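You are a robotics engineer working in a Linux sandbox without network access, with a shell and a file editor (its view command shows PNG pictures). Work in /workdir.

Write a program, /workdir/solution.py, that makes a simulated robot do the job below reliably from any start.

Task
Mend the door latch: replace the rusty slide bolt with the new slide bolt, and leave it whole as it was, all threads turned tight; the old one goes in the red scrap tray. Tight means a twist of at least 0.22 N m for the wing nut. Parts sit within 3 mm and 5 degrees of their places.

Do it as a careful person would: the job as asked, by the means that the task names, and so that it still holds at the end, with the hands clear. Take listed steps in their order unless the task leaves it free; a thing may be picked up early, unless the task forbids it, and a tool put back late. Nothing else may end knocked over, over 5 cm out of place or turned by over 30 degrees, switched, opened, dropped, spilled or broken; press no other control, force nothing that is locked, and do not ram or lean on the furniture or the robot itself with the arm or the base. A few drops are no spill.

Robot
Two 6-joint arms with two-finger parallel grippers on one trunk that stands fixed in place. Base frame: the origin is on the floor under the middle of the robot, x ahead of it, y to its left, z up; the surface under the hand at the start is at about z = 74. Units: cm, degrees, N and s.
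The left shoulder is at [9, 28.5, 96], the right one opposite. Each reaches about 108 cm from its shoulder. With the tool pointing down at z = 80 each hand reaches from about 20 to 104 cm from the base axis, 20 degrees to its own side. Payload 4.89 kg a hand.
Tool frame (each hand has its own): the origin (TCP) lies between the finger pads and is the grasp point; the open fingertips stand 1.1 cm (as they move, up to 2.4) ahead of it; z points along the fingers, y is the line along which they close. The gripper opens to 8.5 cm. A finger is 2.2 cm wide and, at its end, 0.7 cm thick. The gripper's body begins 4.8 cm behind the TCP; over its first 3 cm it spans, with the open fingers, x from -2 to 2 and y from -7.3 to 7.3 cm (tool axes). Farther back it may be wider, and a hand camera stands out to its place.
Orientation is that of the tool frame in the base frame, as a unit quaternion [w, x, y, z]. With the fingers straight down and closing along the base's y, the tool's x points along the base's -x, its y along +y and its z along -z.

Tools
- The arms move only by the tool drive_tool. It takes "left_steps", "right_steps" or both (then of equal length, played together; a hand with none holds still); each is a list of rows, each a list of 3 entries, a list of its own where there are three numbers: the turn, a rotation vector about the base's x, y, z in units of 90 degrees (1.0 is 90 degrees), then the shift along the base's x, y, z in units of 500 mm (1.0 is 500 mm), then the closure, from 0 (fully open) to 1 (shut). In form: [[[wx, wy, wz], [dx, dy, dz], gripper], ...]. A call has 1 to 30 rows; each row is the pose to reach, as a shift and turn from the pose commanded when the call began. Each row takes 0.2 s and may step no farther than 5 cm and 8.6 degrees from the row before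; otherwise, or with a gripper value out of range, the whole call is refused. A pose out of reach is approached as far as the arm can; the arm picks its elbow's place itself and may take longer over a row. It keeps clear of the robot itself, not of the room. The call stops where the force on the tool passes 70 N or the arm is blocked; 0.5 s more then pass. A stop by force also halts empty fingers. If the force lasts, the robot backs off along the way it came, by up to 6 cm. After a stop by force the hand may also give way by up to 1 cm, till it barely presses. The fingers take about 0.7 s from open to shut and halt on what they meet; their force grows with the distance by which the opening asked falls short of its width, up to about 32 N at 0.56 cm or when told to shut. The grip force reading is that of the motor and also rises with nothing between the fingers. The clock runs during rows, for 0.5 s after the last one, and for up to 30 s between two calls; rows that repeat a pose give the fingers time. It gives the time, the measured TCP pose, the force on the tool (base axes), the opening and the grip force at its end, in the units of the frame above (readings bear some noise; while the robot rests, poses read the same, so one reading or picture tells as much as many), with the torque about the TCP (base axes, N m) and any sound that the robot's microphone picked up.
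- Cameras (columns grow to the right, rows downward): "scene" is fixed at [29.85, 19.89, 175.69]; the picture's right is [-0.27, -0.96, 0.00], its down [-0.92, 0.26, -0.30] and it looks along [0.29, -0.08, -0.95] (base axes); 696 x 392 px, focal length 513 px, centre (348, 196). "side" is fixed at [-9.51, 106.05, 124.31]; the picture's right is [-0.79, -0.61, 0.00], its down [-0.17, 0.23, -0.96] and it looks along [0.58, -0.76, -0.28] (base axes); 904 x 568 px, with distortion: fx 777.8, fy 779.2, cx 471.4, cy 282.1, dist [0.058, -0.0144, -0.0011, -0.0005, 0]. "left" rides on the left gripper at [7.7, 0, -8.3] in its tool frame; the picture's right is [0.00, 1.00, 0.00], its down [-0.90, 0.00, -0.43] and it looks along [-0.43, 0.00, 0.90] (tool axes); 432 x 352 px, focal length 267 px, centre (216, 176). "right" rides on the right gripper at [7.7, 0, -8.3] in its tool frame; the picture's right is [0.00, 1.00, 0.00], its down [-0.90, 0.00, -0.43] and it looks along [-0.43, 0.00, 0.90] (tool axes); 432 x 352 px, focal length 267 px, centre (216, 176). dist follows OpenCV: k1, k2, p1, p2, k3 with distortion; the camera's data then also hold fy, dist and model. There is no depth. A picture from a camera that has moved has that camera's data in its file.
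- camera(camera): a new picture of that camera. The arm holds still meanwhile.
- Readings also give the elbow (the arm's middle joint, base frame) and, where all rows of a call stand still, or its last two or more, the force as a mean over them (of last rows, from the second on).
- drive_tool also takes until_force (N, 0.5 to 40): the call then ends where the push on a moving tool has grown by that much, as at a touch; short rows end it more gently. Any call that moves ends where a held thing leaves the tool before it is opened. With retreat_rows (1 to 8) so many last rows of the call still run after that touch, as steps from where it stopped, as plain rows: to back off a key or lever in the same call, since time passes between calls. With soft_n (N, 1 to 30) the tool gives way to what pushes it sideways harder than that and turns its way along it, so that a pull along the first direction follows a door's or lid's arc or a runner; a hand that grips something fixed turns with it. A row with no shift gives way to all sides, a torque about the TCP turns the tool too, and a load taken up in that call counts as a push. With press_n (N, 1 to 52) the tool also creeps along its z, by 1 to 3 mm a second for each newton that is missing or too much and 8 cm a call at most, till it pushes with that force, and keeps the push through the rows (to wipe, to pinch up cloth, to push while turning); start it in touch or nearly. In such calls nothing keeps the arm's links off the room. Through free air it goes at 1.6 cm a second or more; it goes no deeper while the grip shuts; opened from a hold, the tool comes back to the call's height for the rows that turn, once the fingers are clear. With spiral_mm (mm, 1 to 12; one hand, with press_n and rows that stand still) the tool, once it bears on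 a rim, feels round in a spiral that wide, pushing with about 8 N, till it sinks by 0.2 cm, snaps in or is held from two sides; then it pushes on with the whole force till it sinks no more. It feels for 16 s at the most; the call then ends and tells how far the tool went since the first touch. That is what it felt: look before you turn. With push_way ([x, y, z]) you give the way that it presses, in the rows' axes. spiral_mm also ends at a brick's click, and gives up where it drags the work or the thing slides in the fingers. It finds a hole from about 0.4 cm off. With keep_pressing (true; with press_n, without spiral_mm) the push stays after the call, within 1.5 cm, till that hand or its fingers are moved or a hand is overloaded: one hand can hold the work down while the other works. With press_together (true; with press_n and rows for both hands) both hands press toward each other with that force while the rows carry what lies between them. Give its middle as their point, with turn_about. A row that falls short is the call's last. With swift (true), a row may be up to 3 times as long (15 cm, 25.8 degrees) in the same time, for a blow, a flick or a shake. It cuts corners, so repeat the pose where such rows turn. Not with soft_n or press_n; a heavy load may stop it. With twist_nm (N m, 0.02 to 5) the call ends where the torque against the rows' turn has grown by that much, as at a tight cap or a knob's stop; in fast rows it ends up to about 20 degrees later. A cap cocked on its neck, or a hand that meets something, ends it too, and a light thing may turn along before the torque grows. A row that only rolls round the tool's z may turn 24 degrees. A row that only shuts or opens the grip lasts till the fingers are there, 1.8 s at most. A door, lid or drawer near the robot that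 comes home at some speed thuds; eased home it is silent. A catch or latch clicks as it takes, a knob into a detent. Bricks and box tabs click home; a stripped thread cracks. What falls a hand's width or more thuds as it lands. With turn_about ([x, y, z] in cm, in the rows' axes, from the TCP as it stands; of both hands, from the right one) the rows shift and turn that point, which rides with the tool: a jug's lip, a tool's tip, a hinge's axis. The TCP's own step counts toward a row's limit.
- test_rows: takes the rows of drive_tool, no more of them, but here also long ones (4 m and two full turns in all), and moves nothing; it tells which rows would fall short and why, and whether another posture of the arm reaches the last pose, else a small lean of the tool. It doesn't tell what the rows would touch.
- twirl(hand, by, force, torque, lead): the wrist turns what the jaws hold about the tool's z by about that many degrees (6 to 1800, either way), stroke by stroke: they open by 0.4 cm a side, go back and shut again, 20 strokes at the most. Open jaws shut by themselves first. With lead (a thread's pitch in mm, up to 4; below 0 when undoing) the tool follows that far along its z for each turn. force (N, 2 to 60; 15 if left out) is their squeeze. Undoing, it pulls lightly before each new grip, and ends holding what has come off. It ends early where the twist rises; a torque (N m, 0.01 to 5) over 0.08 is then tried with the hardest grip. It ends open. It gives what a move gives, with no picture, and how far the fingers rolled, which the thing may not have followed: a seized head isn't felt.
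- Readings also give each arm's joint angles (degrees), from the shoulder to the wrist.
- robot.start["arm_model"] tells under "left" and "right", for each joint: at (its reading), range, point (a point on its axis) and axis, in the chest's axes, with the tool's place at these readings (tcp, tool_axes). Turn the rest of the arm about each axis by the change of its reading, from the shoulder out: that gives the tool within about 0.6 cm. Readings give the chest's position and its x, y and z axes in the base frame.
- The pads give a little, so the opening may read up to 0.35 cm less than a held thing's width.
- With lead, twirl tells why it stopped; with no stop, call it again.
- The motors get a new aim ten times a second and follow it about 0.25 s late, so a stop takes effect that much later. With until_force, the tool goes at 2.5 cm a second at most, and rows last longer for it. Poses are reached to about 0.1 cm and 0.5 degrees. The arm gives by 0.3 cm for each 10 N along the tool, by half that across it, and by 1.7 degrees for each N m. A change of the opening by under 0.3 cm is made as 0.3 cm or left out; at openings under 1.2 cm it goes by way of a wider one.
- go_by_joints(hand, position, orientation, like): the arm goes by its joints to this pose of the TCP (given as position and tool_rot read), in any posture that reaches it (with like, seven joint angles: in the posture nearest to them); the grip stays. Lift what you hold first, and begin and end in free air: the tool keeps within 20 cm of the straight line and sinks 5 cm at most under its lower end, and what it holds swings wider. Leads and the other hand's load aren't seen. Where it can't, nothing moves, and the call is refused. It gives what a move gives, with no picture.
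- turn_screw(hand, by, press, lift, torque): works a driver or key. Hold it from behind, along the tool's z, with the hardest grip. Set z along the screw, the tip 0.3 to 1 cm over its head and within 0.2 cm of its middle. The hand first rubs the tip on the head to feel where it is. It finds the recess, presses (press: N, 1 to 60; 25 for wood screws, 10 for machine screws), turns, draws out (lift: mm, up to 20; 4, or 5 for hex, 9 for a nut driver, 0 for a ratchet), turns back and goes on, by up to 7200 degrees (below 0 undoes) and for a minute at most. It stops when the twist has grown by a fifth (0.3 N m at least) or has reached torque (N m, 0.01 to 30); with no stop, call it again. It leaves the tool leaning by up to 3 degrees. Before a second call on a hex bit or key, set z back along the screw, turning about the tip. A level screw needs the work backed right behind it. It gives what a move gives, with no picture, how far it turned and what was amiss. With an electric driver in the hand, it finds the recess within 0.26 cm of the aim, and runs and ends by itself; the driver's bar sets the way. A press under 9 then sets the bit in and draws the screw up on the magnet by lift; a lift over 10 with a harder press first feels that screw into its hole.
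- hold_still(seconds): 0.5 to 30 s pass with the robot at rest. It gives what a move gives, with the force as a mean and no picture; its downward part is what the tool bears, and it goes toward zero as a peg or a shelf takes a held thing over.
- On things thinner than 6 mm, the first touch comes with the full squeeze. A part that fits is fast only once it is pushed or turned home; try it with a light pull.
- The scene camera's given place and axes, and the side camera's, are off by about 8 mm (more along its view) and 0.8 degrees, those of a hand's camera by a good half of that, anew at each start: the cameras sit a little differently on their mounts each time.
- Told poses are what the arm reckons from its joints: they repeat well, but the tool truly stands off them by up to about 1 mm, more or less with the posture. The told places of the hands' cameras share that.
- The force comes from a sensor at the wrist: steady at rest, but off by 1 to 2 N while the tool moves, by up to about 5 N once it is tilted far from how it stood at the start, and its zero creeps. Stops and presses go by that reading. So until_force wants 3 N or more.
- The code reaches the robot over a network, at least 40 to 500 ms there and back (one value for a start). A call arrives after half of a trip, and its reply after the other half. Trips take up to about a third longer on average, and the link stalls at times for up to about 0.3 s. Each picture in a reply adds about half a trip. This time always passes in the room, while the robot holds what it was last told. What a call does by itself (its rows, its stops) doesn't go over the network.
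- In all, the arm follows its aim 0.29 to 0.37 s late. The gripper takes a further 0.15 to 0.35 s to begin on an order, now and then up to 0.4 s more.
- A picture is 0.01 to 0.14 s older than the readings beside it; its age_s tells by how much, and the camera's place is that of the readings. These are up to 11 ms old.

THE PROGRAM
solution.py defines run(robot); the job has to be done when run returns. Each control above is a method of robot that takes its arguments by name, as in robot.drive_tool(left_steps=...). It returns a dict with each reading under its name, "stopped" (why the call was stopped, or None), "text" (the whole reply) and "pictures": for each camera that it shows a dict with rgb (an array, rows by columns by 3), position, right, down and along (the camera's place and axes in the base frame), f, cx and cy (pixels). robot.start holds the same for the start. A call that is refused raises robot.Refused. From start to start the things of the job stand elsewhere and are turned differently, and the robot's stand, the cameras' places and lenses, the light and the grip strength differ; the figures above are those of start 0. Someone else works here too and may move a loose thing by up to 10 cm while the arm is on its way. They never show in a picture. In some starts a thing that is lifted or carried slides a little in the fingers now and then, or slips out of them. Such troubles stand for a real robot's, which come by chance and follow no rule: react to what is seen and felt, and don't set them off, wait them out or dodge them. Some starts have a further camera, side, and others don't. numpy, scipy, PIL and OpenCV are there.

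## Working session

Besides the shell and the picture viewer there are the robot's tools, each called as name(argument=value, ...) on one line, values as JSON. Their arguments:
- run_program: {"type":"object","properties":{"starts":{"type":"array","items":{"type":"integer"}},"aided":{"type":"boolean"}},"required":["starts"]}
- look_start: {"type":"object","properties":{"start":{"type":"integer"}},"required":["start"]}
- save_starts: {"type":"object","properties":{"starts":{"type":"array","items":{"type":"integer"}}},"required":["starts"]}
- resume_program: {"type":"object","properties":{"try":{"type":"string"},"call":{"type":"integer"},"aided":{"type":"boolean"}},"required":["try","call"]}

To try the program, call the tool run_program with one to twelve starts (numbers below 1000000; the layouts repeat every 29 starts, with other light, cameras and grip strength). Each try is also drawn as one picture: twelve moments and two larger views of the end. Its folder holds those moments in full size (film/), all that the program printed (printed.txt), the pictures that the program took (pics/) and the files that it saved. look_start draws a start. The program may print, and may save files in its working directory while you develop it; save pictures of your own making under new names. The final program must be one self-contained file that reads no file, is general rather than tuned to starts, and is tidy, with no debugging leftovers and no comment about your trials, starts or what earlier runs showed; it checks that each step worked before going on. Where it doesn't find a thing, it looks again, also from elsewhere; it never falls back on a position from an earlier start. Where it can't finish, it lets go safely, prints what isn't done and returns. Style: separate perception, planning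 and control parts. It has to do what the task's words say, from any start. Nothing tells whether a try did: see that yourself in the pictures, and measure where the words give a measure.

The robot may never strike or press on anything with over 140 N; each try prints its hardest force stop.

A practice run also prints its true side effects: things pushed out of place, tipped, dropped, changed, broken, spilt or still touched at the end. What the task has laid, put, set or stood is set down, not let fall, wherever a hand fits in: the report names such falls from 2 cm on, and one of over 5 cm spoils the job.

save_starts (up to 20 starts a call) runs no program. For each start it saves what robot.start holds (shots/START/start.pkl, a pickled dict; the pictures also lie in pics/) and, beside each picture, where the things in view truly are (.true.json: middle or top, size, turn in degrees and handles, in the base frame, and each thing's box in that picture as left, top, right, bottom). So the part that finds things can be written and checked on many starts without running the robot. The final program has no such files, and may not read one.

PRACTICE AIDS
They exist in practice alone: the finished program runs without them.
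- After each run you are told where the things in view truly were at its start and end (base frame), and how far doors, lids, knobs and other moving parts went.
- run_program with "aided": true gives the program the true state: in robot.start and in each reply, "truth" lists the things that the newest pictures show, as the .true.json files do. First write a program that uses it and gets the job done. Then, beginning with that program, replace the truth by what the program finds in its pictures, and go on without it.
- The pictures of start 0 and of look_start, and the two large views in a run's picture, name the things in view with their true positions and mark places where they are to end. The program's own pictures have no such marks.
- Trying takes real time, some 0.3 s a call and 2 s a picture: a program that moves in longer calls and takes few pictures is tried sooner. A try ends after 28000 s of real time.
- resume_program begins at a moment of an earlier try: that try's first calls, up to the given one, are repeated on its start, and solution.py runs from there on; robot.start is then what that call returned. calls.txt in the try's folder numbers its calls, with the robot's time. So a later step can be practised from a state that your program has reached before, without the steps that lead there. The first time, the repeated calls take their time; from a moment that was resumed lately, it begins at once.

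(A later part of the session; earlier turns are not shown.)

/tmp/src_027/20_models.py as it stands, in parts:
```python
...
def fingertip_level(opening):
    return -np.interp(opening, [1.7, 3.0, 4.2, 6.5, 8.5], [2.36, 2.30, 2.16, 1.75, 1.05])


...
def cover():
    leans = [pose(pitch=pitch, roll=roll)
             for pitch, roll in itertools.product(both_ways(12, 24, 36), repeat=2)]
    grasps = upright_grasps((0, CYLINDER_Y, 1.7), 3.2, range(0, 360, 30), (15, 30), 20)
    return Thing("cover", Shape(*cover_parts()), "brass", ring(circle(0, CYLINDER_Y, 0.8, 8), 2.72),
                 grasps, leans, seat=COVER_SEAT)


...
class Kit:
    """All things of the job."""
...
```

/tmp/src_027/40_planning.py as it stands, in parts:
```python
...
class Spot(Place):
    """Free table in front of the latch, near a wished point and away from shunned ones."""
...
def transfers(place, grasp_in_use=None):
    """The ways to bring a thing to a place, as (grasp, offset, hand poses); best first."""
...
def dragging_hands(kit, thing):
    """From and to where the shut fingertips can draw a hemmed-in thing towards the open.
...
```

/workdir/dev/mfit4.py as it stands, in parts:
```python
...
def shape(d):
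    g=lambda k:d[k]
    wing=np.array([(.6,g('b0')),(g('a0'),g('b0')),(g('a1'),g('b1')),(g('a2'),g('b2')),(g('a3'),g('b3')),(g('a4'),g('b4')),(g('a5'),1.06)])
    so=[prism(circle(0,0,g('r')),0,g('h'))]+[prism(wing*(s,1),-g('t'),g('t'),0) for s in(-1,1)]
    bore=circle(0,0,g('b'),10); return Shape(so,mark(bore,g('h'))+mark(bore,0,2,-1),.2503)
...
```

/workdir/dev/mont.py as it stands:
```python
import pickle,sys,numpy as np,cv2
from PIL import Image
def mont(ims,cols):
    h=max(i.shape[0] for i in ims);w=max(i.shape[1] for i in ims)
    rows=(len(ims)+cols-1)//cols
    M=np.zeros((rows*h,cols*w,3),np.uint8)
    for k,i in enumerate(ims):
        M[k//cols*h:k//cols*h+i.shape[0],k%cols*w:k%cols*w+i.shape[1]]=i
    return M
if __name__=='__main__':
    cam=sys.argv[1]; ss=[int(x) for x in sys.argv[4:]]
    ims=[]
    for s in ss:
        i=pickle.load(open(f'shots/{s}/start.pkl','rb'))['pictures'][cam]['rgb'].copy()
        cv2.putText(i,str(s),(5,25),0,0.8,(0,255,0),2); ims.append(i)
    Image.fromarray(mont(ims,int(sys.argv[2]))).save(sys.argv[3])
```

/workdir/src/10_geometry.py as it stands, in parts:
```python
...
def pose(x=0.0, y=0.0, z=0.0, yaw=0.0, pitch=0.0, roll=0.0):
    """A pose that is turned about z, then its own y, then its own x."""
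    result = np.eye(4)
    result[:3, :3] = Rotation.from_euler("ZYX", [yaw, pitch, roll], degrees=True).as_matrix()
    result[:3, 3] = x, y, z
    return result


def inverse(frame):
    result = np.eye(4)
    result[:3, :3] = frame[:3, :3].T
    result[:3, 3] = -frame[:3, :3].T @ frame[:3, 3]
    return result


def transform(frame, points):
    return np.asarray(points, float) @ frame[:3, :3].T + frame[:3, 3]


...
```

```bash
cd /workdir && cat dev/pk.py | head -30; P=runs/031_start533/pics; python3 dev/pk.py /tmp/a.png 4 1 $P/317_left.png $P/321_left.png $P/330_left.png $P/334_left.png $P/338_left.png $P/341_left.png $P/352_left.png $P/355_left.png $P/365_left.png $P/368_left.png $P/596_left.png $P/599_left.png; cat src/20_models.py
```

```text
import pickle,sys,numpy as np,cv2
from PIL import Image
sys.path.insert(0,'dev')
from mont import mont
# usage: pk.py out cols scale files...
ims=[]
for f in sys.argv[4:]:
    if f.endswith('.pkl'):
        d=pickle.load(open(f,'rb')); i=(list(d['pictures'].values())[0] if 'pictures' in d else d)['rgb']
    else: i=np.array(Image.open(f).convert('RGB'))
    sc=float(sys.argv[3]); i=cv2.resize(i,None,fx=sc,fy=sc,interpolation=cv2.INTER_CUBIC)
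    cv2.putText(i,f.split('/')[-1][:-4],(5,20),0,0.6,(0,255,0),2); ims.append(i)
Image.fromarray(mont(ims,int(sys.argv[2]))).save(sys.argv[1])

# ---------------------------------------------------------------------------
# Models: what the things and the gripper look like
#
# Each thing's origin is in the middle of its underside.  As assembled, x runs
# from stud to stud and y along the bolt, from its nose to its tab.
# ---------------------------------------------------------------------------

TABLE = 74.0
STUD_OFFSET = 4.4
STUD_TOP = 5.03
BOLT_SEAT = 2.6
COVER_SEAT = 3.42
NUT_SEAT = 3.72
THREAD_START = 4.5
THREAD_PITCH = 0.125
CYLINDER_Y = -3.8
LUG_Y = 1.25
BOLT_Y = 0.75
TRAY_HALF_SIZE = (12.85, 7.35)
TRAY_FLOOR = 0.4
TRAY_RIM = 3.0
PAD_HALF = 1.1


def board_parts():
    solids = [box(-8.98, 8.98, -14.28, 14.28, 0, 1.84), box(-8.49, 8.49, -13.99, 13.99, 1.84, 2.3),
              box(-6.2, 6.2, -6.2, 6.2, 2.3, BOLT_SEAT)]
    marks = []
    for side in (-1, 1):
        solids += [box(side * 6.84, side * 8.06, -13.99, 13.99, 2.3, 2.75),
                   box(side * 1.7, side * 2.39, -5.48, 5.48, BOLT_SEAT, 3.37),
                   box(side * 1.94, side * 3.96, -12.74, -9.84, 2.3, 4.6),
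                   prism(circle(side * STUD_OFFSET, 0, 0.86, 12), BOLT_SEAT, COVER_SEAT),
                   prism(circle(side * STUD_OFFSET, 0, 0.33, 10), COVER_SEAT, STUD_TOP)]
        for end in (-1, 1):
            marks += mark(circle(side * 5.8, end * 13.12, 0.36, 8), 2.32)
    return solids, marks


def cover_parts(z=0.0):
    face, top = z + 0.3, z + 2.72
    solids = [box(-6.01, 6.01, -6.01, 6.01, z, face),
              prism(circle(0, CYLINDER_Y, 1.58, 20), face, top)]
    marks = mark(circle(0, CYLINDER_Y, 1.2), top) + mark(rectangle(-0.35, 0.35, -1.07, 5.05), face)
    for side in (-1, 1):
        marks += mark(circle(side * STUD_OFFSET, 0, 0.49, 10), face)
    return solids, marks


def shut_latch_shape():
    (board, screws), (cover, holes) = board_parts(), cover_parts(COVER_SEAT)
    return Shape(board + cover, screws + holes, spacing=0.6)


def bolt_shape():
    half_bar = [(1.0, -9.73), (1.58, -8.58), (1.58, 9.73)]
    half_lug = [(1.48, 0.64), (1.48, 3.08), (1.36, 3.54), (1.02, 3.88), (0.56, 4.0)]
    bar = half_bar + [(-x, y) for x, y in half_bar[::-1]]
    lug = np.array(half_lug + [(-y, z) for y, z in half_lug[::-1]]) + (LUG_Y, 0)
    solids = [prism(bar, 0, 0.64), box(-1.58, 1.58, 9.08, 9.73, 0.64, 3.45),
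              prism(lug, -0.2, 0.2, 0)]
    hole = circle(LUG_Y, 2.72, 0.56, 8)
    return Shape(solids, mark(hole, 0.2, 0, 1) + mark(hole, -0.2, 0, -1))


def nut_shape():
    wing = np.array([(0.6, 0.17), (1.1, 0.17), (2.04, 1.2), (2.02, 1.75), (1.86, 2.12),
                     (1.21, 2.08), (0.63, 1.07)])
    solids = [prism(circle(0, 0, 0.835), 0, 1.07)]
    solids += [prism(wing * (side, 1), -0.16, 0.16, 0) for side in (-1, 1)]
    bore = circle(0, 0, 0.4, 10)
    return Shape(solids, mark(bore, 1.07) + mark(bore, 0, 2, -1), spacing=0.25)


def tray_shape():
    (x, y), wall = TRAY_HALF_SIZE, 0.35
    solids = [box(-x, x, -y, y, 0, TRAY_FLOOR)]
    for side in (-1, 1):
        solids += [box(-x, x, side * (y - wall), side * y, TRAY_FLOOR, TRAY_RIM),
                   box(side * (x - wall), side * x, wall - y, y - wall, TRAY_FLOOR, TRAY_RIM)]
    return Shape(solids, spacing=1.0)


def leaflet_shape():
    """The instruction sheet, which leans back behind the latch.  Its origin is at its foot."""
    face = np.array([(0, -21, 0), (0, 21, 0), (13.4, 21, 26.5), (13.4, -21, 26.5)], float)
    return Shape([Solid(face, face + (0.3, 0, 0))], spacing=1.0)


def fingertip_level(opening):
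    return -np.interp(opening, [1.7, 3.0, 4.2, 6.5, 8.5], [2.36, 2.30, 2.16, 1.75, 1.05])


@functools.lru_cache(maxsize=None)
def gripper_shape(opening, camera=False):
    """The gripper in the hand's frame: z up along the fingers, y the way they close."""
    tip, inner = fingertip_level(opening), opening / 2
    solids = [box(-2.0, 2.0, -4.5, 4.5, 4.8, 9.0)]
    for side in (-1, 1):
        backing = np.array([(0.7, 0.4), (1.25, 0.4), (2.6, 3.8), (0.7, 3.8)]) + (inner, tip)
        link = np.array([(0.1, 3.9), (0.9, 2.7), (2.2, 3.7), (4.0, 6.3), (4.0, 7.5 - tip),
                         (0.1, 7.5 - tip)]) + (inner, tip)
        solids += [box(-PAD_HALF, PAD_HALF, side * inner, side * (inner + 0.75), tip, tip + 3.9),
                   prism(backing * (side, 1), -0.8, 0.8, 0), prism(link * (side, 1), -1.4, 1.4, 0)]
    if camera:
        solids.append(box(-10.5, -2.0, -2.5, 2.5, 7.0, 12.0))
    return Shape(solids, spacing=0.6)


class Grasp:
    """A way to hold a thing: the hand's pose in the thing's frame, and the width it grips."""

    def __init__(self, hand, pinch, width, drawback=0.0, play=1.5):
        self.hand, self.pinch, self.drawback = hand, np.array(pinch, float), drawback
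        self.width, self.opening = width, max(width, 1.0) + play


def upright_grasps(pinch, width, yaws, leans, drawback_across=0.0):
    return [Grasp(pose(*pinch, yaw, lean) @ pose(z=1.2 + PAD_HALF * np.tan(np.radians(abs(lean)))),
                  pinch, width, abs(lean) + drawback_across * abs(np.sin(np.radians(yaw))))
            for yaw in yaws for lean in both_ways(*leans)]


def patch(xs, ys, z):
    return np.array([(x, y, z) for x in xs for y in ys], float)


def both_ways(*angles):
    return [0, *angles, *(-angle for angle in angles)]


class Thing:
    """A thing of the job, and where it is.

    `seat` is its height above the table on the latch, `period` the turn after which it looks
    the same, and `leans` are the ways in which it may lie after a fall.  Where none of its
    `grasps` fits, it can be gripped between the two points of one of its `pinches`.  `misses`
    are hand poses that failed to grip it, and `drags` are points to which it was to be drawn.
    """

    def __init__(self, name, shape, colour, coloured_points,
                 grasps=(), leans=(), pinches=(), seat=0.0, period=360):
        self.name, self.shape, self.seat, self.period = name, shape, seat, period
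        self.colour, self.coloured_points = colour, coloured_points
        self.grasps, self.leans, self.pinches = list(grasps), list(leans), np.array(pinches, float)
        self.pose, self.stud = None, None
        self.misses, self.drags = [], []

    @property
    def middle(self):
        return transform(self.pose, self.shape.middle)

    @property
    def on_stud(self):
        return self.stud is not None and self.stud.carries()


def bolt(name, colour):
    leans = [pose(roll=roll) @ pose(pitch=pitch)
             for roll in both_ways(7, 14, 21, 35) for pitch in both_ways(15, 30, 55, 90)]
    pinches = [((-1.58, y, 0.3), (1.58, y, 0.3)) for y in (-1.7, 4.2)]
    pinches += [((0, -1.7, 0), (0, -1.7, 0.64)), ((-0.2, LUG_Y, 3.0), (0.2, LUG_Y, 3.0))]
    grasps = upright_grasps((0, LUG_Y, 2.9), 0.4, (90, -90), (10, 20, 30))
    return Thing(name, bolt_shape(), colour, patch((-0.9, 0.9), (-8, -6, -4, -2, 4.5, 6.5), 0.64),
                 grasps, leans, pinches, BOLT_SEAT)


def tab_grasp():
    """A bolt's tab can be gripped with the cover on, but is too far out to lift it by."""
    return Grasp(pose(0, 9.4, 3.6), (0, 9.4, 2.4), 0.65)


def cover():
    leans = [pose(pitch=pitch, roll=roll)
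             for pitch, roll in itertools.product(both_ways(12, 24, 36), repeat=2)]
    grasps = upright_grasps((0, CYLINDER_Y, 1.7), 3.2, range(0, 360, 30), (15, 30), 20)
    return Thing("cover", Shape(*cover_parts()), "brass", ring(circle(0, CYLINDER_Y, 0.8, 8), 2.72),
                 grasps, leans, seat=COVER_SEAT)


def wing_nut():
    brass = np.vstack([patch((-0.6, 0.6), (0,), 0.85), patch((0,), (-1.4, 1.4), 1.4)])
    leans = [pose(pitch=pitch) @ pose(yaw=spin)
             for pitch in both_ways(30, 60, 90, 122, 160)[1:] for spin in both_ways(20, 50) + [90]]
    pinches = [((0, -2.03, 1.5), (0, 2.03, 1.5)), ((-0.83, 0, 0.7), (0.83, 0, 0.7)),
               ((0, 0, 0), (0, 0, 1.95))]
    for side in (-1, 1):
        pinches += [((-0.16, side * 1.6, 1.6), (0.16, side * 1.6, 1.6)),
                    ((0, side * 1.92, 1.07), (0, side * 1.1, 1.88))]
    grasps = upright_grasps((0, 0, 1.52), 1.67, (90, -90), (20,))
    return Thing("wing nut", nut_shape(), "brass", brass, grasps, leans, pinches, NUT_SEAT, 180)


class Kit:
    """All things of the job."""

    def __init__(self):
        paint = patch((-6, -4.5, 4.5, 6), (-8, 7.5, 10, 12.5), 2.3)
        self.shut_latch = Thing("latch", shut_latch_shape(), "yellow", paint)
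        self.board = Thing("latch", Shape(*board_parts(), spacing=0.6), "yellow", paint)
        self.cover, self.nuts = cover(), [wing_nut(), wing_nut()]
        self.old_bolt, self.new_bolt = bolt("rusty bolt", "rust"), bolt("new bolt", "grey")
        self.tray = Thing("scrap tray", tray_shape(), "red",
                          patch((-11, -4, 4, 11), (-5.5, 5.5), TRAY_FLOOR), period=180)
        self.leaflet = Thing("leaflet", leaflet_shape(), "cream",
                             patch((0.5,), np.linspace(-20, 20, 12), 1.0))

    def besides(self, thing=None):
        """The other things whose places are known."""
        things = [self.board, self.cover, self.old_bolt, self.new_bolt, self.tray, self.leaflet,
                  *self.nuts]
        return [other for other in things if other is not thing and other.pose is not None]

    def levels_for(self, thing, point):
        """The heights at which a thing can lie flat there: on the ground, or in its seat."""
        in_tray = thing is not self.tray and self.tray.pose is not None and np.all(
            np.abs(transform(inverse(self.tray.pose), point)[:2]) < TRAY_HALF_SIZE)
        return TABLE + np.array([TRAY_FLOOR * in_tray, thing.seat])


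class Terrain:
    """How high the known things stand, each widened by a margin."""

    CELL = 0.2
    CORNER = np.array([0.0, -80.0])
    SIZE = np.array([600, 800])

    def __init__(self, things, margin):
        heights = np.full(self.SIZE, TABLE, np.float32)
        for thing in things:
            points = transform(thing.pose, thing.shape.surface)
            np.maximum.at(heights, self.cells(points), points[:, 2])
        width = 2 * round(margin / self.CELL) + 1
        self.heights = cv2.dilate(
            heights, cv2.getStructuringElement(cv2.MORPH_ELLIPSE, (width, width)))

    def cells(self, points):
        index = np.rint((points[:, :2] - self.CORNER) / self.CELL).astype(int)
        return tuple(np.clip(index, 0, self.SIZE - 1).T)

    def headroom(self, shape, place):
        """How far a shape at that place could sink before it touches."""
        points = transform(place, shape.surface)
        return (points[:, 2] - self.heights[self.cells(points)]).min()
```

View /tmp/a.png

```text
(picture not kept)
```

```bash
cd /workdir && cat src/50_control.py && sed -n '48,200p' src/10_geometry.py && cat dev/wrap.py dev/o2.py
```

```text
# ---------------------------------------------------------------------------
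# Control: one arm
#
# The hand's frame is the tool's, turned over: its z points up along the
# fingers, and at yaw 0 its camera is on the robot's side.
# ---------------------------------------------------------------------------

WIDE = 8.52
SHUT = 0.0
MOST_ROWS = 30


class Setback(Exception):
    """A step went wrong, and may be tried again."""


class Arm:
    """Drives one arm, and keeps track of the pose and opening that it was last told."""

    def __init__(self, robot, side):
        self.robot, self.side = robot, side
        self.readings = robot.start
        self.mount = Mount(inverse(self.hand) @ camera_pose(robot.start["pictures"][side]))
        self.aim, self.opening = self.hand, WIDE

    @property
    def hand(self):
        w, x, y, z = self.readings[f"{self.side}_tool_rot"]
        hand = pose(*self.readings[f"{self.side}_position"])
        hand[:3, :3] = Rotation.from_quat([x, y, z, w]).as_matrix() @ np.diag([-1, 1, -1])
        return hand

    @property
    def width(self):
        return self.readings[f"{self.side}_width"]

    @property
    def force(self):
        return np.array(self.readings[f"{self.side}_ft_force"])

    @property
    def twist(self):
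        return self.readings[f"{self.side}_moment"][2]

    def look(self):
        picture = self.robot.camera(camera=self.side)["pictures"][self.side]
        return View(picture, self.mount, self.hand, self.width)

    def rows(self, steps):
        """The robot's rows for steps of (pose, opening), as arguments of a call."""
        rows, before = [], np.zeros(3)
        for goal, opening in steps:
            turn = Rotation.from_matrix(goal[:3, :3] @ self.aim[:3, :3].T).as_rotvec(degrees=True)
            if np.linalg.norm(turn - before) > 180:
                turn *= 1 - 360 / np.linalg.norm(turn)
            before = turn
            shift = goal[:3, 3] - self.aim[:3, 3]
            rows.append([(turn / 90).tolist(), (shift / 50).tolist(), 1 - opening / WIDE])
        return {f"{self.side}_steps": rows}

    def reaches(self, goal):
        steps = [(between(self.aim, goal, k / 4), self.opening) for k in range(1, 5)]
        return "fall short" not in self.robot.test_rows(**self.rows(steps))["text"]

    def drive(self, *legs, **limits):
        """Play legs of (poses, opening).  Returns why the robot stopped on the way, or None."""
        steps = [(goal, opening) for poses, opening in legs for goal in poses]
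        for first in range(0, len(steps), MOST_ROWS):
            batch = steps[first:first + MOST_ROWS]
            self.readings = self.robot.drive_tool(**self.rows(batch), **limits)
            self.opening = batch[-1][1]
            if self.readings["stopped"]:
                hand, line = self.hand, spread([self.aim, *(goal for goal, _ in batch)], 0.03, 0.4)
                self.aim = min([self.aim, *line],
                               key=lambda p: distance(p, hand) + 0.05 * angle_between(p, hand))
                return self.readings["stopped"]
            self.aim = batch[-1][0]
        return None

    def move(self, *corners, stride=4.0, opening=None):
        """Go through free air by these corners, and make up for what the arm ends off."""
        opening = self.opening if opening is None else opening
        for _ in range(3):
            poses = spread([self.aim, *corners], stride)
            stopped = self.drive((poses + poses[-1:], opening))
            if stopped or np.linalg.norm(self.force) > 15:
                raise Setback(stopped or "the hand met something on its way")
            off = self.hand[:3, 3] - self.aim[:3, 3]
            if np.linalg.norm(off) < 0.17 and angle_between(self.hand, self.aim) < 1.0:
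                self.aim = nudged(self.aim, 0.3 * off,
                                  (0, 0, 0.3 * np.radians(yaw_of(self.hand) - yaw_of(self.aim))))
                return
            self.aim, corners = self.hand, corners[-1:]

    def feel(self, goal, force, stride):
        """Go straight to a pose, but stop at that much force.  Tells whether it stopped."""
        poses = spread([self.aim, goal], stride)
        return self.drive((poses, self.opening), until_force=force) is not None

    def set_opening(self, opening):
        self.drive(([self.aim] * 3, opening))

    def grips(self, least, most):
        """Whether the fingers are shut on something of that width."""
        return self.opening == SHUT and max(least, 0.2) < self.width < most


def wrapped(angle, period=360.0):
    return (angle + period / 2) % period - period / 2


def distance(a, b):
    return np.linalg.norm(a[:3, 3] - b[:3, 3])


def angle_between(a, b):
    return np.degrees(Rotation.from_matrix(a[:3, :3].T @ b[:3, :3]).magnitude())


def between(a, b, share):
    """A pose on the way from a to b.  The yaw never passes through 180 degrees."""
    def parts(frame):
        yaw = yaw_of(frame)
        tilt = Rotation.from_matrix((pose(yaw=-yaw) @ frame)[:3, :3]).as_rotvec()
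        return np.array([*frame[:3, 3], yaw, *tilt])

    mixed = (1 - share) * parts(a) + share * parts(b)
    return pose(*mixed[:4]) @ nudged(np.eye(4), turn=mixed[4:])


def spread(corners, stride, turn=8.0):
    """Poses from the first corner (left out) to the last, at most a stride and a turn apart."""
    poses = []
    for a, b in zip(corners, corners[1:]):
        angle = abs(yaw_of(b) - yaw_of(a))
        angle += angle_between(pose(yaw=-yaw_of(a)) @ a, pose(yaw=-yaw_of(b)) @ b)
        count = int(np.ceil(max(distance(a, b) / stride, angle / turn) - 1e-6))
        poses += [between(a, b, (k + 1) / count) for k in range(count)]
    return poses or [corners[-1]]


def rectangle(x0, x1, y0, y1):
    return np.array([(x0, y0), (x1, y0), (x1, y1), (x0, y1)], float)


def circle(x, y, radius, corners=16):
    """A polygon whose sides touch the circle at their middles."""
    angles = (np.arange(corners) + 0.5) * 2 * np.pi / corners
    return np.c_[np.cos(angles), np.sin(angles)] * radius / np.cos(np.pi / corners) + (x, y)


def ring(outline, level, axis=2):
    """A flat outline, set at a level along one axis."""
    return np.insert(np.asarray(outline, float), axis, level, axis=1)


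class Solid:
    """A convex body between two rings of corners.

    Its edges are rows of (start, end, normal of one face, normal of the other face).
    """

    def __init__(self, first, second):
        self.rings = first, second
        self.corners = np.vstack([first, second])
        middle = self.corners.mean(0)
        count = len(first)

        def plane(a, b, c):
            normal = np.cross(b - a, c - a)
            normal *= np.sign(normal @ (a - middle)) / np.linalg.norm(normal)
            return np.append(normal, normal @ a)

        caps = [plane(r[0], r[count // 3], r[2 * count // 3]) for r in (first, second)]
        sides = [plane(first[i - 1], first[i], second[i]) for i in range(count)]
        self.planes = np.array(caps + sides)
        self.edges = []
        for i, side in enumerate(sides):
            self.edges += [(first[i - 1], first[i], caps[0][:3], side[:3]),
                           (second[i - 1], second[i], caps[1][:3], side[:3]),
                           (first[i], second[i], side[:3], sides[(i + 1) % count][:3])]


def prism(outline, low, high, axis=2):
    return Solid(ring(outline, low, axis), ring(outline, high, axis))


def box(x0, x1, y0, y1, z0, z1):
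    return prism(rectangle(x0, x1, y0, y1), z0, z1)


def mark(outline, level, axis=2, facing=1):
    """The edges of a hole or a patch of colour on a flat face."""
    corners, normal = ring(outline, level, axis), np.eye(3)[axis] * facing
    return [(corners[i - 1], corners[i], normal, normal) for i in range(len(corners))]


class Shape:
    """A rigid thing made of convex solids, with points spread along its edges."""

    def __init__(self, solids, marks=(), spacing=0.4):
        self.solids = solids
        self.corners = np.vstack([solid.corners for solid in solids])
        self.middle = (self.corners.min(0) + self.corners.max(0)) / 2
        self.radius = np.linalg.norm(self.corners - self.middle, axis=1).max()
        self.planes = np.vstack([solid.planes for solid in solids])
        self.first_planes = np.cumsum([0] + [len(solid.planes) for solid in solids[:-1]])
        rows = []
        for start, end, one, other in [e for solid in solids for e in solid.edges] + list(marks):
            length = np.linalg.norm(end - start)
            count = max(1, round(length / spacing))
            rounded = 0.75 < one @ other < 0.9999
            for share in (np.arange(count) + 0.5) / count:
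                rows.append([*(start + share * (end - start)), *(end - start) / length,
                             *one, *other, rounded, min(1, length / count / spacing)])
        rows = np.array(rows)
        self.points, self.tangents = rows[:, 0:3], rows[:, 3:6]
        self.one, self.other = rows[:, 6:9], rows[:, 9:12]
        self.rounded, self.weights = rows[:, 12] > 0, rows[:, 13]

    def surface(self):
        """Points all over the shape's edges and the end faces of its solids."""
        patches = [self.points, self.corners]
        for corners in (corners for solid in self.solids for corners in solid.rings):
            middle = corners.mean(0)
            for a, b in zip(corners, np.roll(corners, 1, axis=0)):
                rim = np.linspace(a, b, int(np.linalg.norm(b - a) / 0.4) + 2)
                count = int(np.linalg.norm(a - middle) / 0.4) + 2
                patches.append(np.linspace(rim, np.tile(middle, (len(rim), 1)), count))
        return np.vstack([patch.reshape(-1, 3) for patch in patches])

    def facing(self, eye):
        """Which edge points show from the eye; a rounded side shows only as an outline."""
        sight = eye - self.points
        one, other = (sight * self.one).sum(1) > 0, (sight * self.other).sum(1) > 0
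        return np.where(self.rounded, one ^ other, one | other)

    def contains(self, points, depth):
        """Which points lie at least that deep in one of the solids."""
        outside = points @ self.planes[:, :3].T > self.planes[:, 3] - depth
        return ~np.logical_or.reduceat(outside, self.first_planes, 1).all(1)

    def hides(self, eye, points, margin=-0.02):
        """Which points lie behind or in this shape, grown by the margin."""
        room = self.planes[:, 3] + margin - self.planes[:, :3] @ eye
        pace = (points - eye) @ self.planes[:, :3].T
        reached = room / np.where(np.abs(pace) < 1e-9, 1e-9, pace)
        enters = np.maximum.reduceat(np.where(pace <= -1e-9, reached, 0), self.first_planes, 1)
        leaves = np.minimum.reduceat(np.where(pace > -1e-9, reached, 1), self.first_planes, 1)
        return (enters < np.minimum(leaves, 1)).any(1)



# ======================= practice wrapper (not part of the final program) ===================
import pickle as _pk, time as _tm, traceback as _tb
np.set_printoptions(precision=2, suppress=True, linewidth=200)
_LOG = open("log.txt", "w")
_S = dict(n=0, calls=0, truth={}, job=None, clock=0.0, drops=0)
def _log(*a):
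    print("[%d %.0f]" % (_S["calls"], _S["clock"]), *a, file=_LOG, flush=True)
def _sh(P):
    return "None" if P is None else "(%.2f %.2f %.2f y%.1f t%.1f)" % (*P[:3, 3], yaw_of(P), tilt_of(P))
_NAMES = {"wing nut": "wing nut", "cover": "latch cover", "rusty bolt": "rusty slide bolt", "new bolt": "new slide bolt", "scrap tray": "red scrap tray"}
def _vs(thing):
    out = ""
    best = None
    for t in _S["truth"].get(_NAMES.get(thing.name), []):
        if thing.pose is None: break
        d = thing.middle - t["centre"]
        if best is None or np.linalg.norm(d) < np.linalg.norm(best[0]): best = d, t
    if best: out = " err %s yaw %.1f truetilt %.1f" % (best[0], wrapped(yaw_of(thing.pose) - best[1]["yaw"] - 90, 180), best[1]["tilt"])
    return out
class _Proxy:
    def __init__(self, robot):
        self._r = robot; self.Refused = robot.Refused; self.start = robot.start; self._last = robot.start
    def _note(self, r):
        _S["calls"] += 1
        if "clock" in r: _S["clock"] = r["clock"]
        if r.get("truth"):
            new = {}
            for t in r["truth"]:
                if "centre" in t: new.setdefault(t["name"], []).append(t)
            _S["truth"] = new
    def camera(self, camera):
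        r = self._r.camera(camera=camera); self._note(r); _S["n"] += 1
        job = _S["job"]; kit = job.kit
        st = {k: v for k, v in self._last.items() if k not in ("pictures", "truth", "arm_model")}
        d = dict(pictures=r["pictures"], truth=r.get("truth"), state=st,
                 kit={k: getattr(kit, k).pose for k in ("board", "cover", "old_bolt", "new_bolt", "tray", "leaflet")}, nuts=[n.pose for n in kit.nuts],
                 mount=job.hands.arms[camera].mount.error.copy() if camera != "scene" else None, clarity=job.hands.arms[camera].mount.clarity if camera != "scene" else 1, told=job.hands.arms[camera].mount.told if camera != "scene" else None, reply={k: v for k, v in r.items() if k not in ("pictures", "truth")}, held=getattr(job, "held", None))
        who = [f.name for f in _tb.extract_stack()[-6:-1] if f.name not in ("look", "look_from", "<listcomp>", "wrapper")][-1]
        name = "%03d_%s_%s.pkl" % (_S["n"], who, camera[0])
        _pk.dump(d, open(name, "wb")); _log("   pic", name)
        return r
    def test_rows(self, **kw):
        r = self._r.test_rows(**kw); _S["calls"] += 1
        if "every row is in reach" not in r["text"]: _log("   test:", r["text"][:200].replace("\n", " "))
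        return r
    def __getattr__(self, name):
        def call(**kw):
            try: r = getattr(self._r, name)(**kw)
            except self.Refused as e:
                _log("REFUSED", name, e, kw); raise
            self._note(r); self._last = r
            side = "left" if "left_steps" in kw or kw.get("hand") == "left" else "right"
            rows = kw.get(side + "_steps", [])
            w, x, y, z = r[side + "_tool_rot"]; H = pose(*r[side + "_position"]); H[:3, :3] = Rotation.from_quat([x, y, z, w]).as_matrix() @ np.diag([-1, 1, -1])
            extra = " | ".join(l for l in r["text"].split("\n") if not l.startswith(("left_", "right_", "chest", "clock", "left joints", "right joints", "stopped in", "truth")))
            who = [f.name for f in _tb.extract_stack()[-5:-1] if f.name not in ("drive", "wrapper")]
            _log("    ", side[0], "<".join(who[::-1][:2]), len(rows), {k: v for k, v in kw.items() if not k.endswith("steps")} or "", _sh(H), "w%.2f" % r[side + "_width"],
                 "F", np.array(r[side + "_ft_force"]), "M", np.array(r[side + "_moment"]), (r["stopped"] or "")[:60], extra[:200])
            return r
        return call
def _trace(owner, name, after=None, before=None):
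    f = owner[name] if isinstance(owner, dict) else getattr(owner, name)
    def wrapper(*a, **k):
        if before: before(*a, **k)
        t = _tm.process_time()
        try: r = f(*a, **k)
        except Exception as e:
            _log(name, "raised", repr(e)); raise
        if after: _log(name, after(r, *a, **k), "cpu %.1f" % (_tm.process_time() - t))
        return r
    if isinstance(owner, dict): owner[name] = wrapper
    else: setattr(owner, name, wrapper)
_G = globals()
def _top(r): return max(r, key=lambda e: e[0], default=(0, None))
_trace(_G, "fits", lambda r, v, th, st, *a, **k: "  %s n%d %.2f %s" % (th.name, len(st), _top(r)[0], _sh(_top(r)[1])))
_trace(_G, "recognise", lambda r, v, th, *a, **k: "%s %s" % (th.name, _sh(r)))
_trace(_G, "pose_in_hand", lambda r, v, th, ex: "%s %.2f %s expected %s%s" % (th.name, r[0], _sh(r[1]), _sh(ex), _vs(type("T", (), dict(name=th.name, pose=r[1], middle=transform(r[1], th.shape.middle)))) if r[1] is not None else ""))
_trace(_G, "leaflet_pose", lambda r, *a: _sh(r))
_trace(Finder, "hints", lambda r, s, th, *a: "%s %s" % (th.name, [_sh(p) for p in r]))
_trace(Finder, "measure_latch", lambda r, s, g: "%s %s" % (r, {k: _sh(v) + " c%.2f" % s.hands.arms[k].mount.clarity for k, v in s.hands.latch_for.items()}))
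_trace(Finder, "locate", lambda r, s, th, *a: "%s %s%s" % (th.name, _sh(th.pose), _vs(th)))
_trace(Job, "plan", lambda r, s, place, *a, **k: "%s %s -> %s" % (type(place).__name__, place.thing.name, r and (r[0].side, _sh(r[1].hand), r[1].width, _sh(r[2]))))
_trace(Job, "pick", lambda r, s, th, g: "%s held %s%s" % (th.name, _sh(s.held), _vs(th)))
_trace(Job, "put", lambda r, s, place, *a: "%s %s %s" % (place.thing.name, r, _sh(place.thing.pose)))
_trace(Job, "bring", lambda r, s, place, *a: "=== %s %s done" % (place.thing.name, type(place).__name__))
for _n in ("undo", "start", "do_up", "tighten", "on_thread"):
    if hasattr(Wrench, _n): _trace(Wrench, _n, lambda r, s, *a: "%s h%.2f" % (r, s.height))
_init = Job.__init__
def _job_init(self, robot):
    _S["job"] = self; _init(self, robot)
Job.__init__ = _job_init
_run = run
def run(robot):
    try: _run(_Proxy(robot))
    except Exception:
        _log(_tb.format_exc()); print(_tb.format_exc()[-900:])
    print("calls", _S["calls"], "clock", _S["clock"], "pics", _S["n"])
# offline helpers for runs made with dev/wrap.py
exec(open('dev/off.py').read())
exec(open('src/40_planning.py').read())
NAMES = {"wing nut": "wing nut", "cover": "latch cover", "rusty bolt": "rusty slide bolt", "new bolt": "new slide bolt", "scrap tray": "red scrap tray"}
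def L(run,n):
    f=glob.glob(f'runs/{run}/{n:03d}_*.pkl')[0]; d=pickle.load(open(f,'rb'))
    v=load(f); v.d=d; kit=Kit()
    for k,p in d['kit'].items(): getattr(kit,k).pose=p
    for nut,p in zip(kit.nuts,d['nuts']): nut.pose=p
    v.kit=kit; return v
def vs(v,thing,P):
    ts=[t for t in v.truth if t['name']==NAMES[thing.name] and 'centre' in t]
    if P is None or not ts: return 'none'
    mid=transform(P,thing.shape.middle); t=min(ts,key=lambda t:np.linalg.norm(mid-t['centre']))
    return 'err %s yaw %.1f tilt %.1f/%.1f'%(mid-t['centre'],wrapped(yaw_of(P)-t['yaw']-90,thing.period),tilt_of(P),t['tilt'])
```

```bash
cd /workdir && cat dev/tumble.py dev/inject.py dev/off.py dev/ed.py; cp solution.py dev/solution_v36.py; cp -r src dev/src_v36
```

```text
# ---- practice only: tumble a nut near the latch again and again, to exercise the recovery ----
def _tumble(self):
    kit, hands, nut = self.kit, self.hands, self.kit.nuts[0]
    rng = np.random.default_rng(int(abs(hands.robot.start["left_position"][0]) * 1000) + _SEED)
    self.bring(self.spot(nut))
    while _S["clock"] < _UNTIL:
        place = self.spot(nut)
        try:
            flip = rng.choice([-1, 1])
            for g in [Grasp(pose(0, 0, 1.5, yaw, 28 * flip) @ pose(z=1.7), (0, 0, 1.5), 4.1) for yaw in (0, 180)]:
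                if abs(yaw_of(nut.pose @ g.hand)) <= 90: break
            self.pick(nut, g); arm = hands.arm
            p = np.array([-3.8, -7.8]) + rng.normal(0, 1.0, 2) if rng.random() < 0.5 else rng.uniform((-6, -10), (3, 8))
            hand = pose(*transform(kit.board.pose, (*p, 14)), rng.uniform(-100, 100), -flip * rng.uniform(30, 42))
            terrain = Terrain(kit.besides(nut), 1.0)
            low = raised(hand, max(0.8 - terrain.headroom(nut.shape, hand @ self.held), 0.5 - terrain.headroom(gripper_shape(5.5, True), hand)))
            hands.travel(low, SHUT); nut.pose = arm.hand @ self.held; self.held = None
            arm.set_opening(5.5); arm.move(raised(arm.aim, 5))
            _log("INJECT", _sh(inverse(kit.board.pose) @ nut.pose))
        except Setback as e:
            _log("harness setback", e); self.let_go()
        t = _S["clock"]
        self.bring(self.spot(nut))
        _log("RECOVERED in %.0f s" % (_S["clock"] - t))
    raise Failure("harness done")
Job.steps = lambda self: [("survey", self.finder.survey), ("tumble", lambda: _tumble(self))]
_trace(Job, "drag_clear", lambda r, s, th: "DRAG")
_SEED, _UNTIL = 2, 900


# ---- practice only: let the held thing go once in each transfer, to exercise the recovery ----
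_INJ = dict(rng=None, done=set(), names=globals().get("_ONLY"))
_carry = Job.carry
def _dropping_carry(self, place, grasp, offset):
    arm, thing = self.hands.arm, place.thing
    if _INJ["rng"] is None: _INJ["rng"] = np.random.default_rng(int(abs(self.hands.robot.start["left_position"][0]) * 1000))
    rng, key = _INJ["rng"], (id(thing), _INJ["goal"])
    if key in _INJ["done"] or (_INJ["names"] and thing.name not in _INJ["names"]): return _carry(self, place, grasp, offset)
    _INJ["done"].add(key)
    goal = place.anchor.pose @ offset @ inverse(self.held)
    path = carrying_path(place, self.held, grasp.width, arm.aim, goal)
    k = int(rng.integers(1, len(path) + 1))
    arm.feel(path[0], 14, 0.5); arm.move(*path[:k])
    arm.feel(raised(arm.aim, -(0.7 if thing.name == "wing nut" else 1.8)), 3, 0.4)
    _log("INJECT", thing.name, k, len(path), _sh(arm.hand @ self.held))
    arm.set_opening(min(grasp.width + 3, 8)); arm.move(raised(arm.aim, 3)); arm.set_opening(SHUT)
    self.expect_in_hand(thing)
Job.carry = _dropping_carry
_bring = Job.bring
def _noting_bring(self, place, *a):
    _INJ["goal"] = type(place).__name__
    return _bring(self, place, *a)
Job.bring = _noting_bring
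import sys,pickle,glob,time,json,numpy as np,cv2
from PIL import Image
sys.path.insert(0,'dev')
from mont import mont
for f in sorted(glob.glob('src/[0-3]*.py')): exec(compile(open(f).read(),f,'exec'))
np.set_printoptions(precision=2,suppress=True,linewidth=200)
def hand_of(st,side):
    q=st[side+'_tool_rot']; H=pose(*st[side+'_position']); H[:3,:3]=Rotation.from_quat([*q[1:],q[0]]).as_matrix()@np.diag([-1,1,-1]); return H
def load(f,mount=None):
    d=pickle.load(open(f,'rb')); side,p=list(d['pictures'].items())[0]
    if side=='scene': v=View(p)
    else:
        H=hand_of(d['state'],side); m=Mount(d['told'] if 'told' in d else inverse(H)@camera_pose(p))
        if d.get('mount') is not None: m.error=d['mount']
        m.clarity=d.get('clarity',1)
        v=View(p,mount or m,H,d['state'][side+'_width'])
    v.truth=d.get('truth'); v.name=f; return v
def true(v,name,shape):
    o=[]
    for t in v.truth:
        if t['name']==name and 'centre' in t: o.append(pose(*t['centre'],t['yaw']+90)@pose(*-shape.middle))
    return o
def show(P): return '(%.2f %.2f %.2f y%.1f t%.1f)'%(*P[:3,3],yaw_of(P),tilt_of(P))
def draw(v,items=(),sc=1.5,mask=True,label=None):
    im=cv2.resize(v.rgb.astype(np.uint8),None,fx=sc,fy=sc,interpolation=cv2.INTER_CUBIC)
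    if mask:
        m=cv2.resize(v.free,im.shape[1::-1],interpolation=0); cs,_=cv2.findContours(m,cv2.RETR_LIST,cv2.CHAIN_APPROX_NONE); cv2.drawContours(im,cs,-1,(255,0,255),1)
    for th,P in items:
        _,px,n,w=v.seen_edges(th,P,[])
        for a,b in zip(px,n):
            t=np.array([-b[1],b[0]])*1.5; cv2.line(im,tuple((((a-t+.5)*sc-.5)*16).astype(int)),tuple((((a+t+.5)*sc-.5)*16).astype(int)),(0,255,255),1,cv2.LINE_AA,4)
    cv2.putText(im,label or v.name.split('start')[-1][:-4],(5,18),0,0.55,(0,255,0),2)
    return im
def save(ims,cols,out='v/a.png'): Image.fromarray(mont(ims,cols)).save(out)
STARTS=[0,5,10,11,14,16,19,21,31,44]
def files(s,pat): return sorted(glob.glob(f'runs/010_start{s}/*{pat}*.pkl'))
def mounts(s):
    M=pickle.load(open('dev/mounts.pkl','rb')); o={}
    for side in 'lr': o[side]=Mount(); o[side].error=M[s,side][0]; o[side].latch=M[s,side][1]
    return o
def ld(s,pat,i=0):
    f=files(s,pat)[i]; return load(f,mounts(s).get(f[-5]))
def err(P,T,sym=360):
    return '[%.2f %.2f %.2f y%.1f t%.1f]'%(*(P[:3,3]-T[:3,3]),wrapped(yaw_of(P)-yaw_of(T),sym),tilt_of(P))
def sub(p,a,b):
    s=open(p).read(); assert s.count(a)==1,(p,a,s.count(a)); open(p,'w').write(s.replace(a,b))
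def span(p,a,z,b):
    s=open(p).read(); assert s.count(a)==1,(p,a,s.count(a)); i=s.index(a); j=s.index(z,i) if z else len(s); open(p,'w').write(s[:i]+b+s[j:])
G,M,R,P,C,J=['src/'+f for f in '10_geometry.py 20_models.py 30_perception.py 40_planning.py 50_control.py 60_job.py'.split()]
```

```bash
cd /workdir && cat > /tmp/c1.py <<'E'
exec(open('dev/o2.py').read())
import time
np.set_printoptions(precision=2,suppress=True)
kit=Kit(); kit.board.pose=pose(79.5,10,74); kit.cover.pose=pose(60.5,10,74); kit.nuts[0].pose=pose(57.5,-4,74); kit.nuts[1].pose=pose(64.5,-4,74)
kit.tray.pose=pose(80.5,-17.5,74); kit.old_bolt.pose=pose(80.5,-17.5,74.4,90)
b=kit.new_bolt
for pitch in (90,-90):
  for yaw in (91,-89):
    P=pose(0,0,0,yaw)@pose(pitch=pitch); P[:3,3]=np.array([70.8,27.7,75.58])-transform(P,b.shape.middle)
    if P[1,2]>0 and P[0,1]<0: b.pose=P
print(b.pose)
s=Spot(kit,b,(-20,20))
print('ways',len(list(transfers(s))))
h,g=dragging_hands(kit,b)
print(h,g[:3,3]-h[:3,3]); print('tip z',h[2,3]+fingertip_level(0), 'in bolt frame',transform(inverse(b.pose),h[:3,3]+(0,0,fingertip_level(0))))
E
python3 /tmp/c1.py
```

```text
[[-0.   -1.   -0.02 70.83]
 [ 0.   -0.02  1.   25.7 ]
 [-1.    0.    0.   75.58]
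 [ 0.    0.    0.    1.  ]]
ways 0
[[ 1.    0.    0.   70.8 ]
 [ 0.    1.    0.   27.7 ]
 [ 0.    0.    1.   79.12]
 [ 0.    0.    0.    1.  ]] [-0.6  3.   0. ]
tip z 76.76000366210937 in bolt frame [-1.18  0.    2.  ]
```

```bash
cd /workdir && P=runs/031_start525/pics; ls $P | grep png | tr '\n' ' '; python3 dev/pk.py /tmp/a.png 6 0.7 $(ls $P/*.png | awk -F/ '{n=substr($NF,1,3)+0; if (n>=85 && n<=330) print}' | head -48)
```

```text
000_left.png 000_right.png 000_scene.png 000_side.png 004_scene.png 008_right.png 011_right.png 015_right.png 018_right.png 022_right.png 025_right.png 029_right.png 035_left.png 038_left.png 042_left.png 046_left.png 049_left.png 053_left.png 056_scene.png 060_right.png 063_right.png 066_scene.png 070_left.png 073_left.png 079_right.png 083_right.png 088_right.png 134_right.png 144_right.png 148_right.png 152_right.png 155_right.png 160_right.png 206_right.png 210_right.png 214_right.png 217_right.png 222_right.png 226_right.png 236_right.png 240_right.png 253_right.png 256_right.png 268_right.png 271_right.png 275_right.png 279_right.png 291_right.png 294_right.png 298_right.png 301_right.png 313_right.png 316_right.png 321_right.png 325_right.png 334_right.png 337_right.png 350_right.png 353_right.png 366_right.png 369_right.png 373_right.png 377_right.png 381_right.png 390_right.png 393_right.png 397_right.png 400_right.png 404_right.png 409_right.png 412_right.png 421_right.png 424_right.png 428_right.png 432_right.png 436_right.png 439_right.png 443_right.png 446_right.png 450_right.png 454_right.png 458_right.png 467_right.png 470_right.png 474_right.png 477_right.png 482_left.png 485_left.png 490_left.png 494_left.png 497_left.png 507_right.png 510_right.png 515_right.png 518_right.png 522_right.png 528_right.png 531_right.png 535_right.png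 538_right.png 542_right.png 546_right.png 549_right.png 559_right.png 562_right.png 566_right.png 569_right.png 573_right.png 577_right.png 580_right.png 629_right.png 632_right.png 636_right.png 639_right.png 643_right.png 646_right.png 650_right.png 654_right.png 664_right.png 667_right.png 671_right.png 674_right.png 678_right.png 682_right.png 685_right.png 689_right.png 693_right.png 745_right.png 748_right.png 752_right.png 755_right.png 759_right.png 763_right.png 
```

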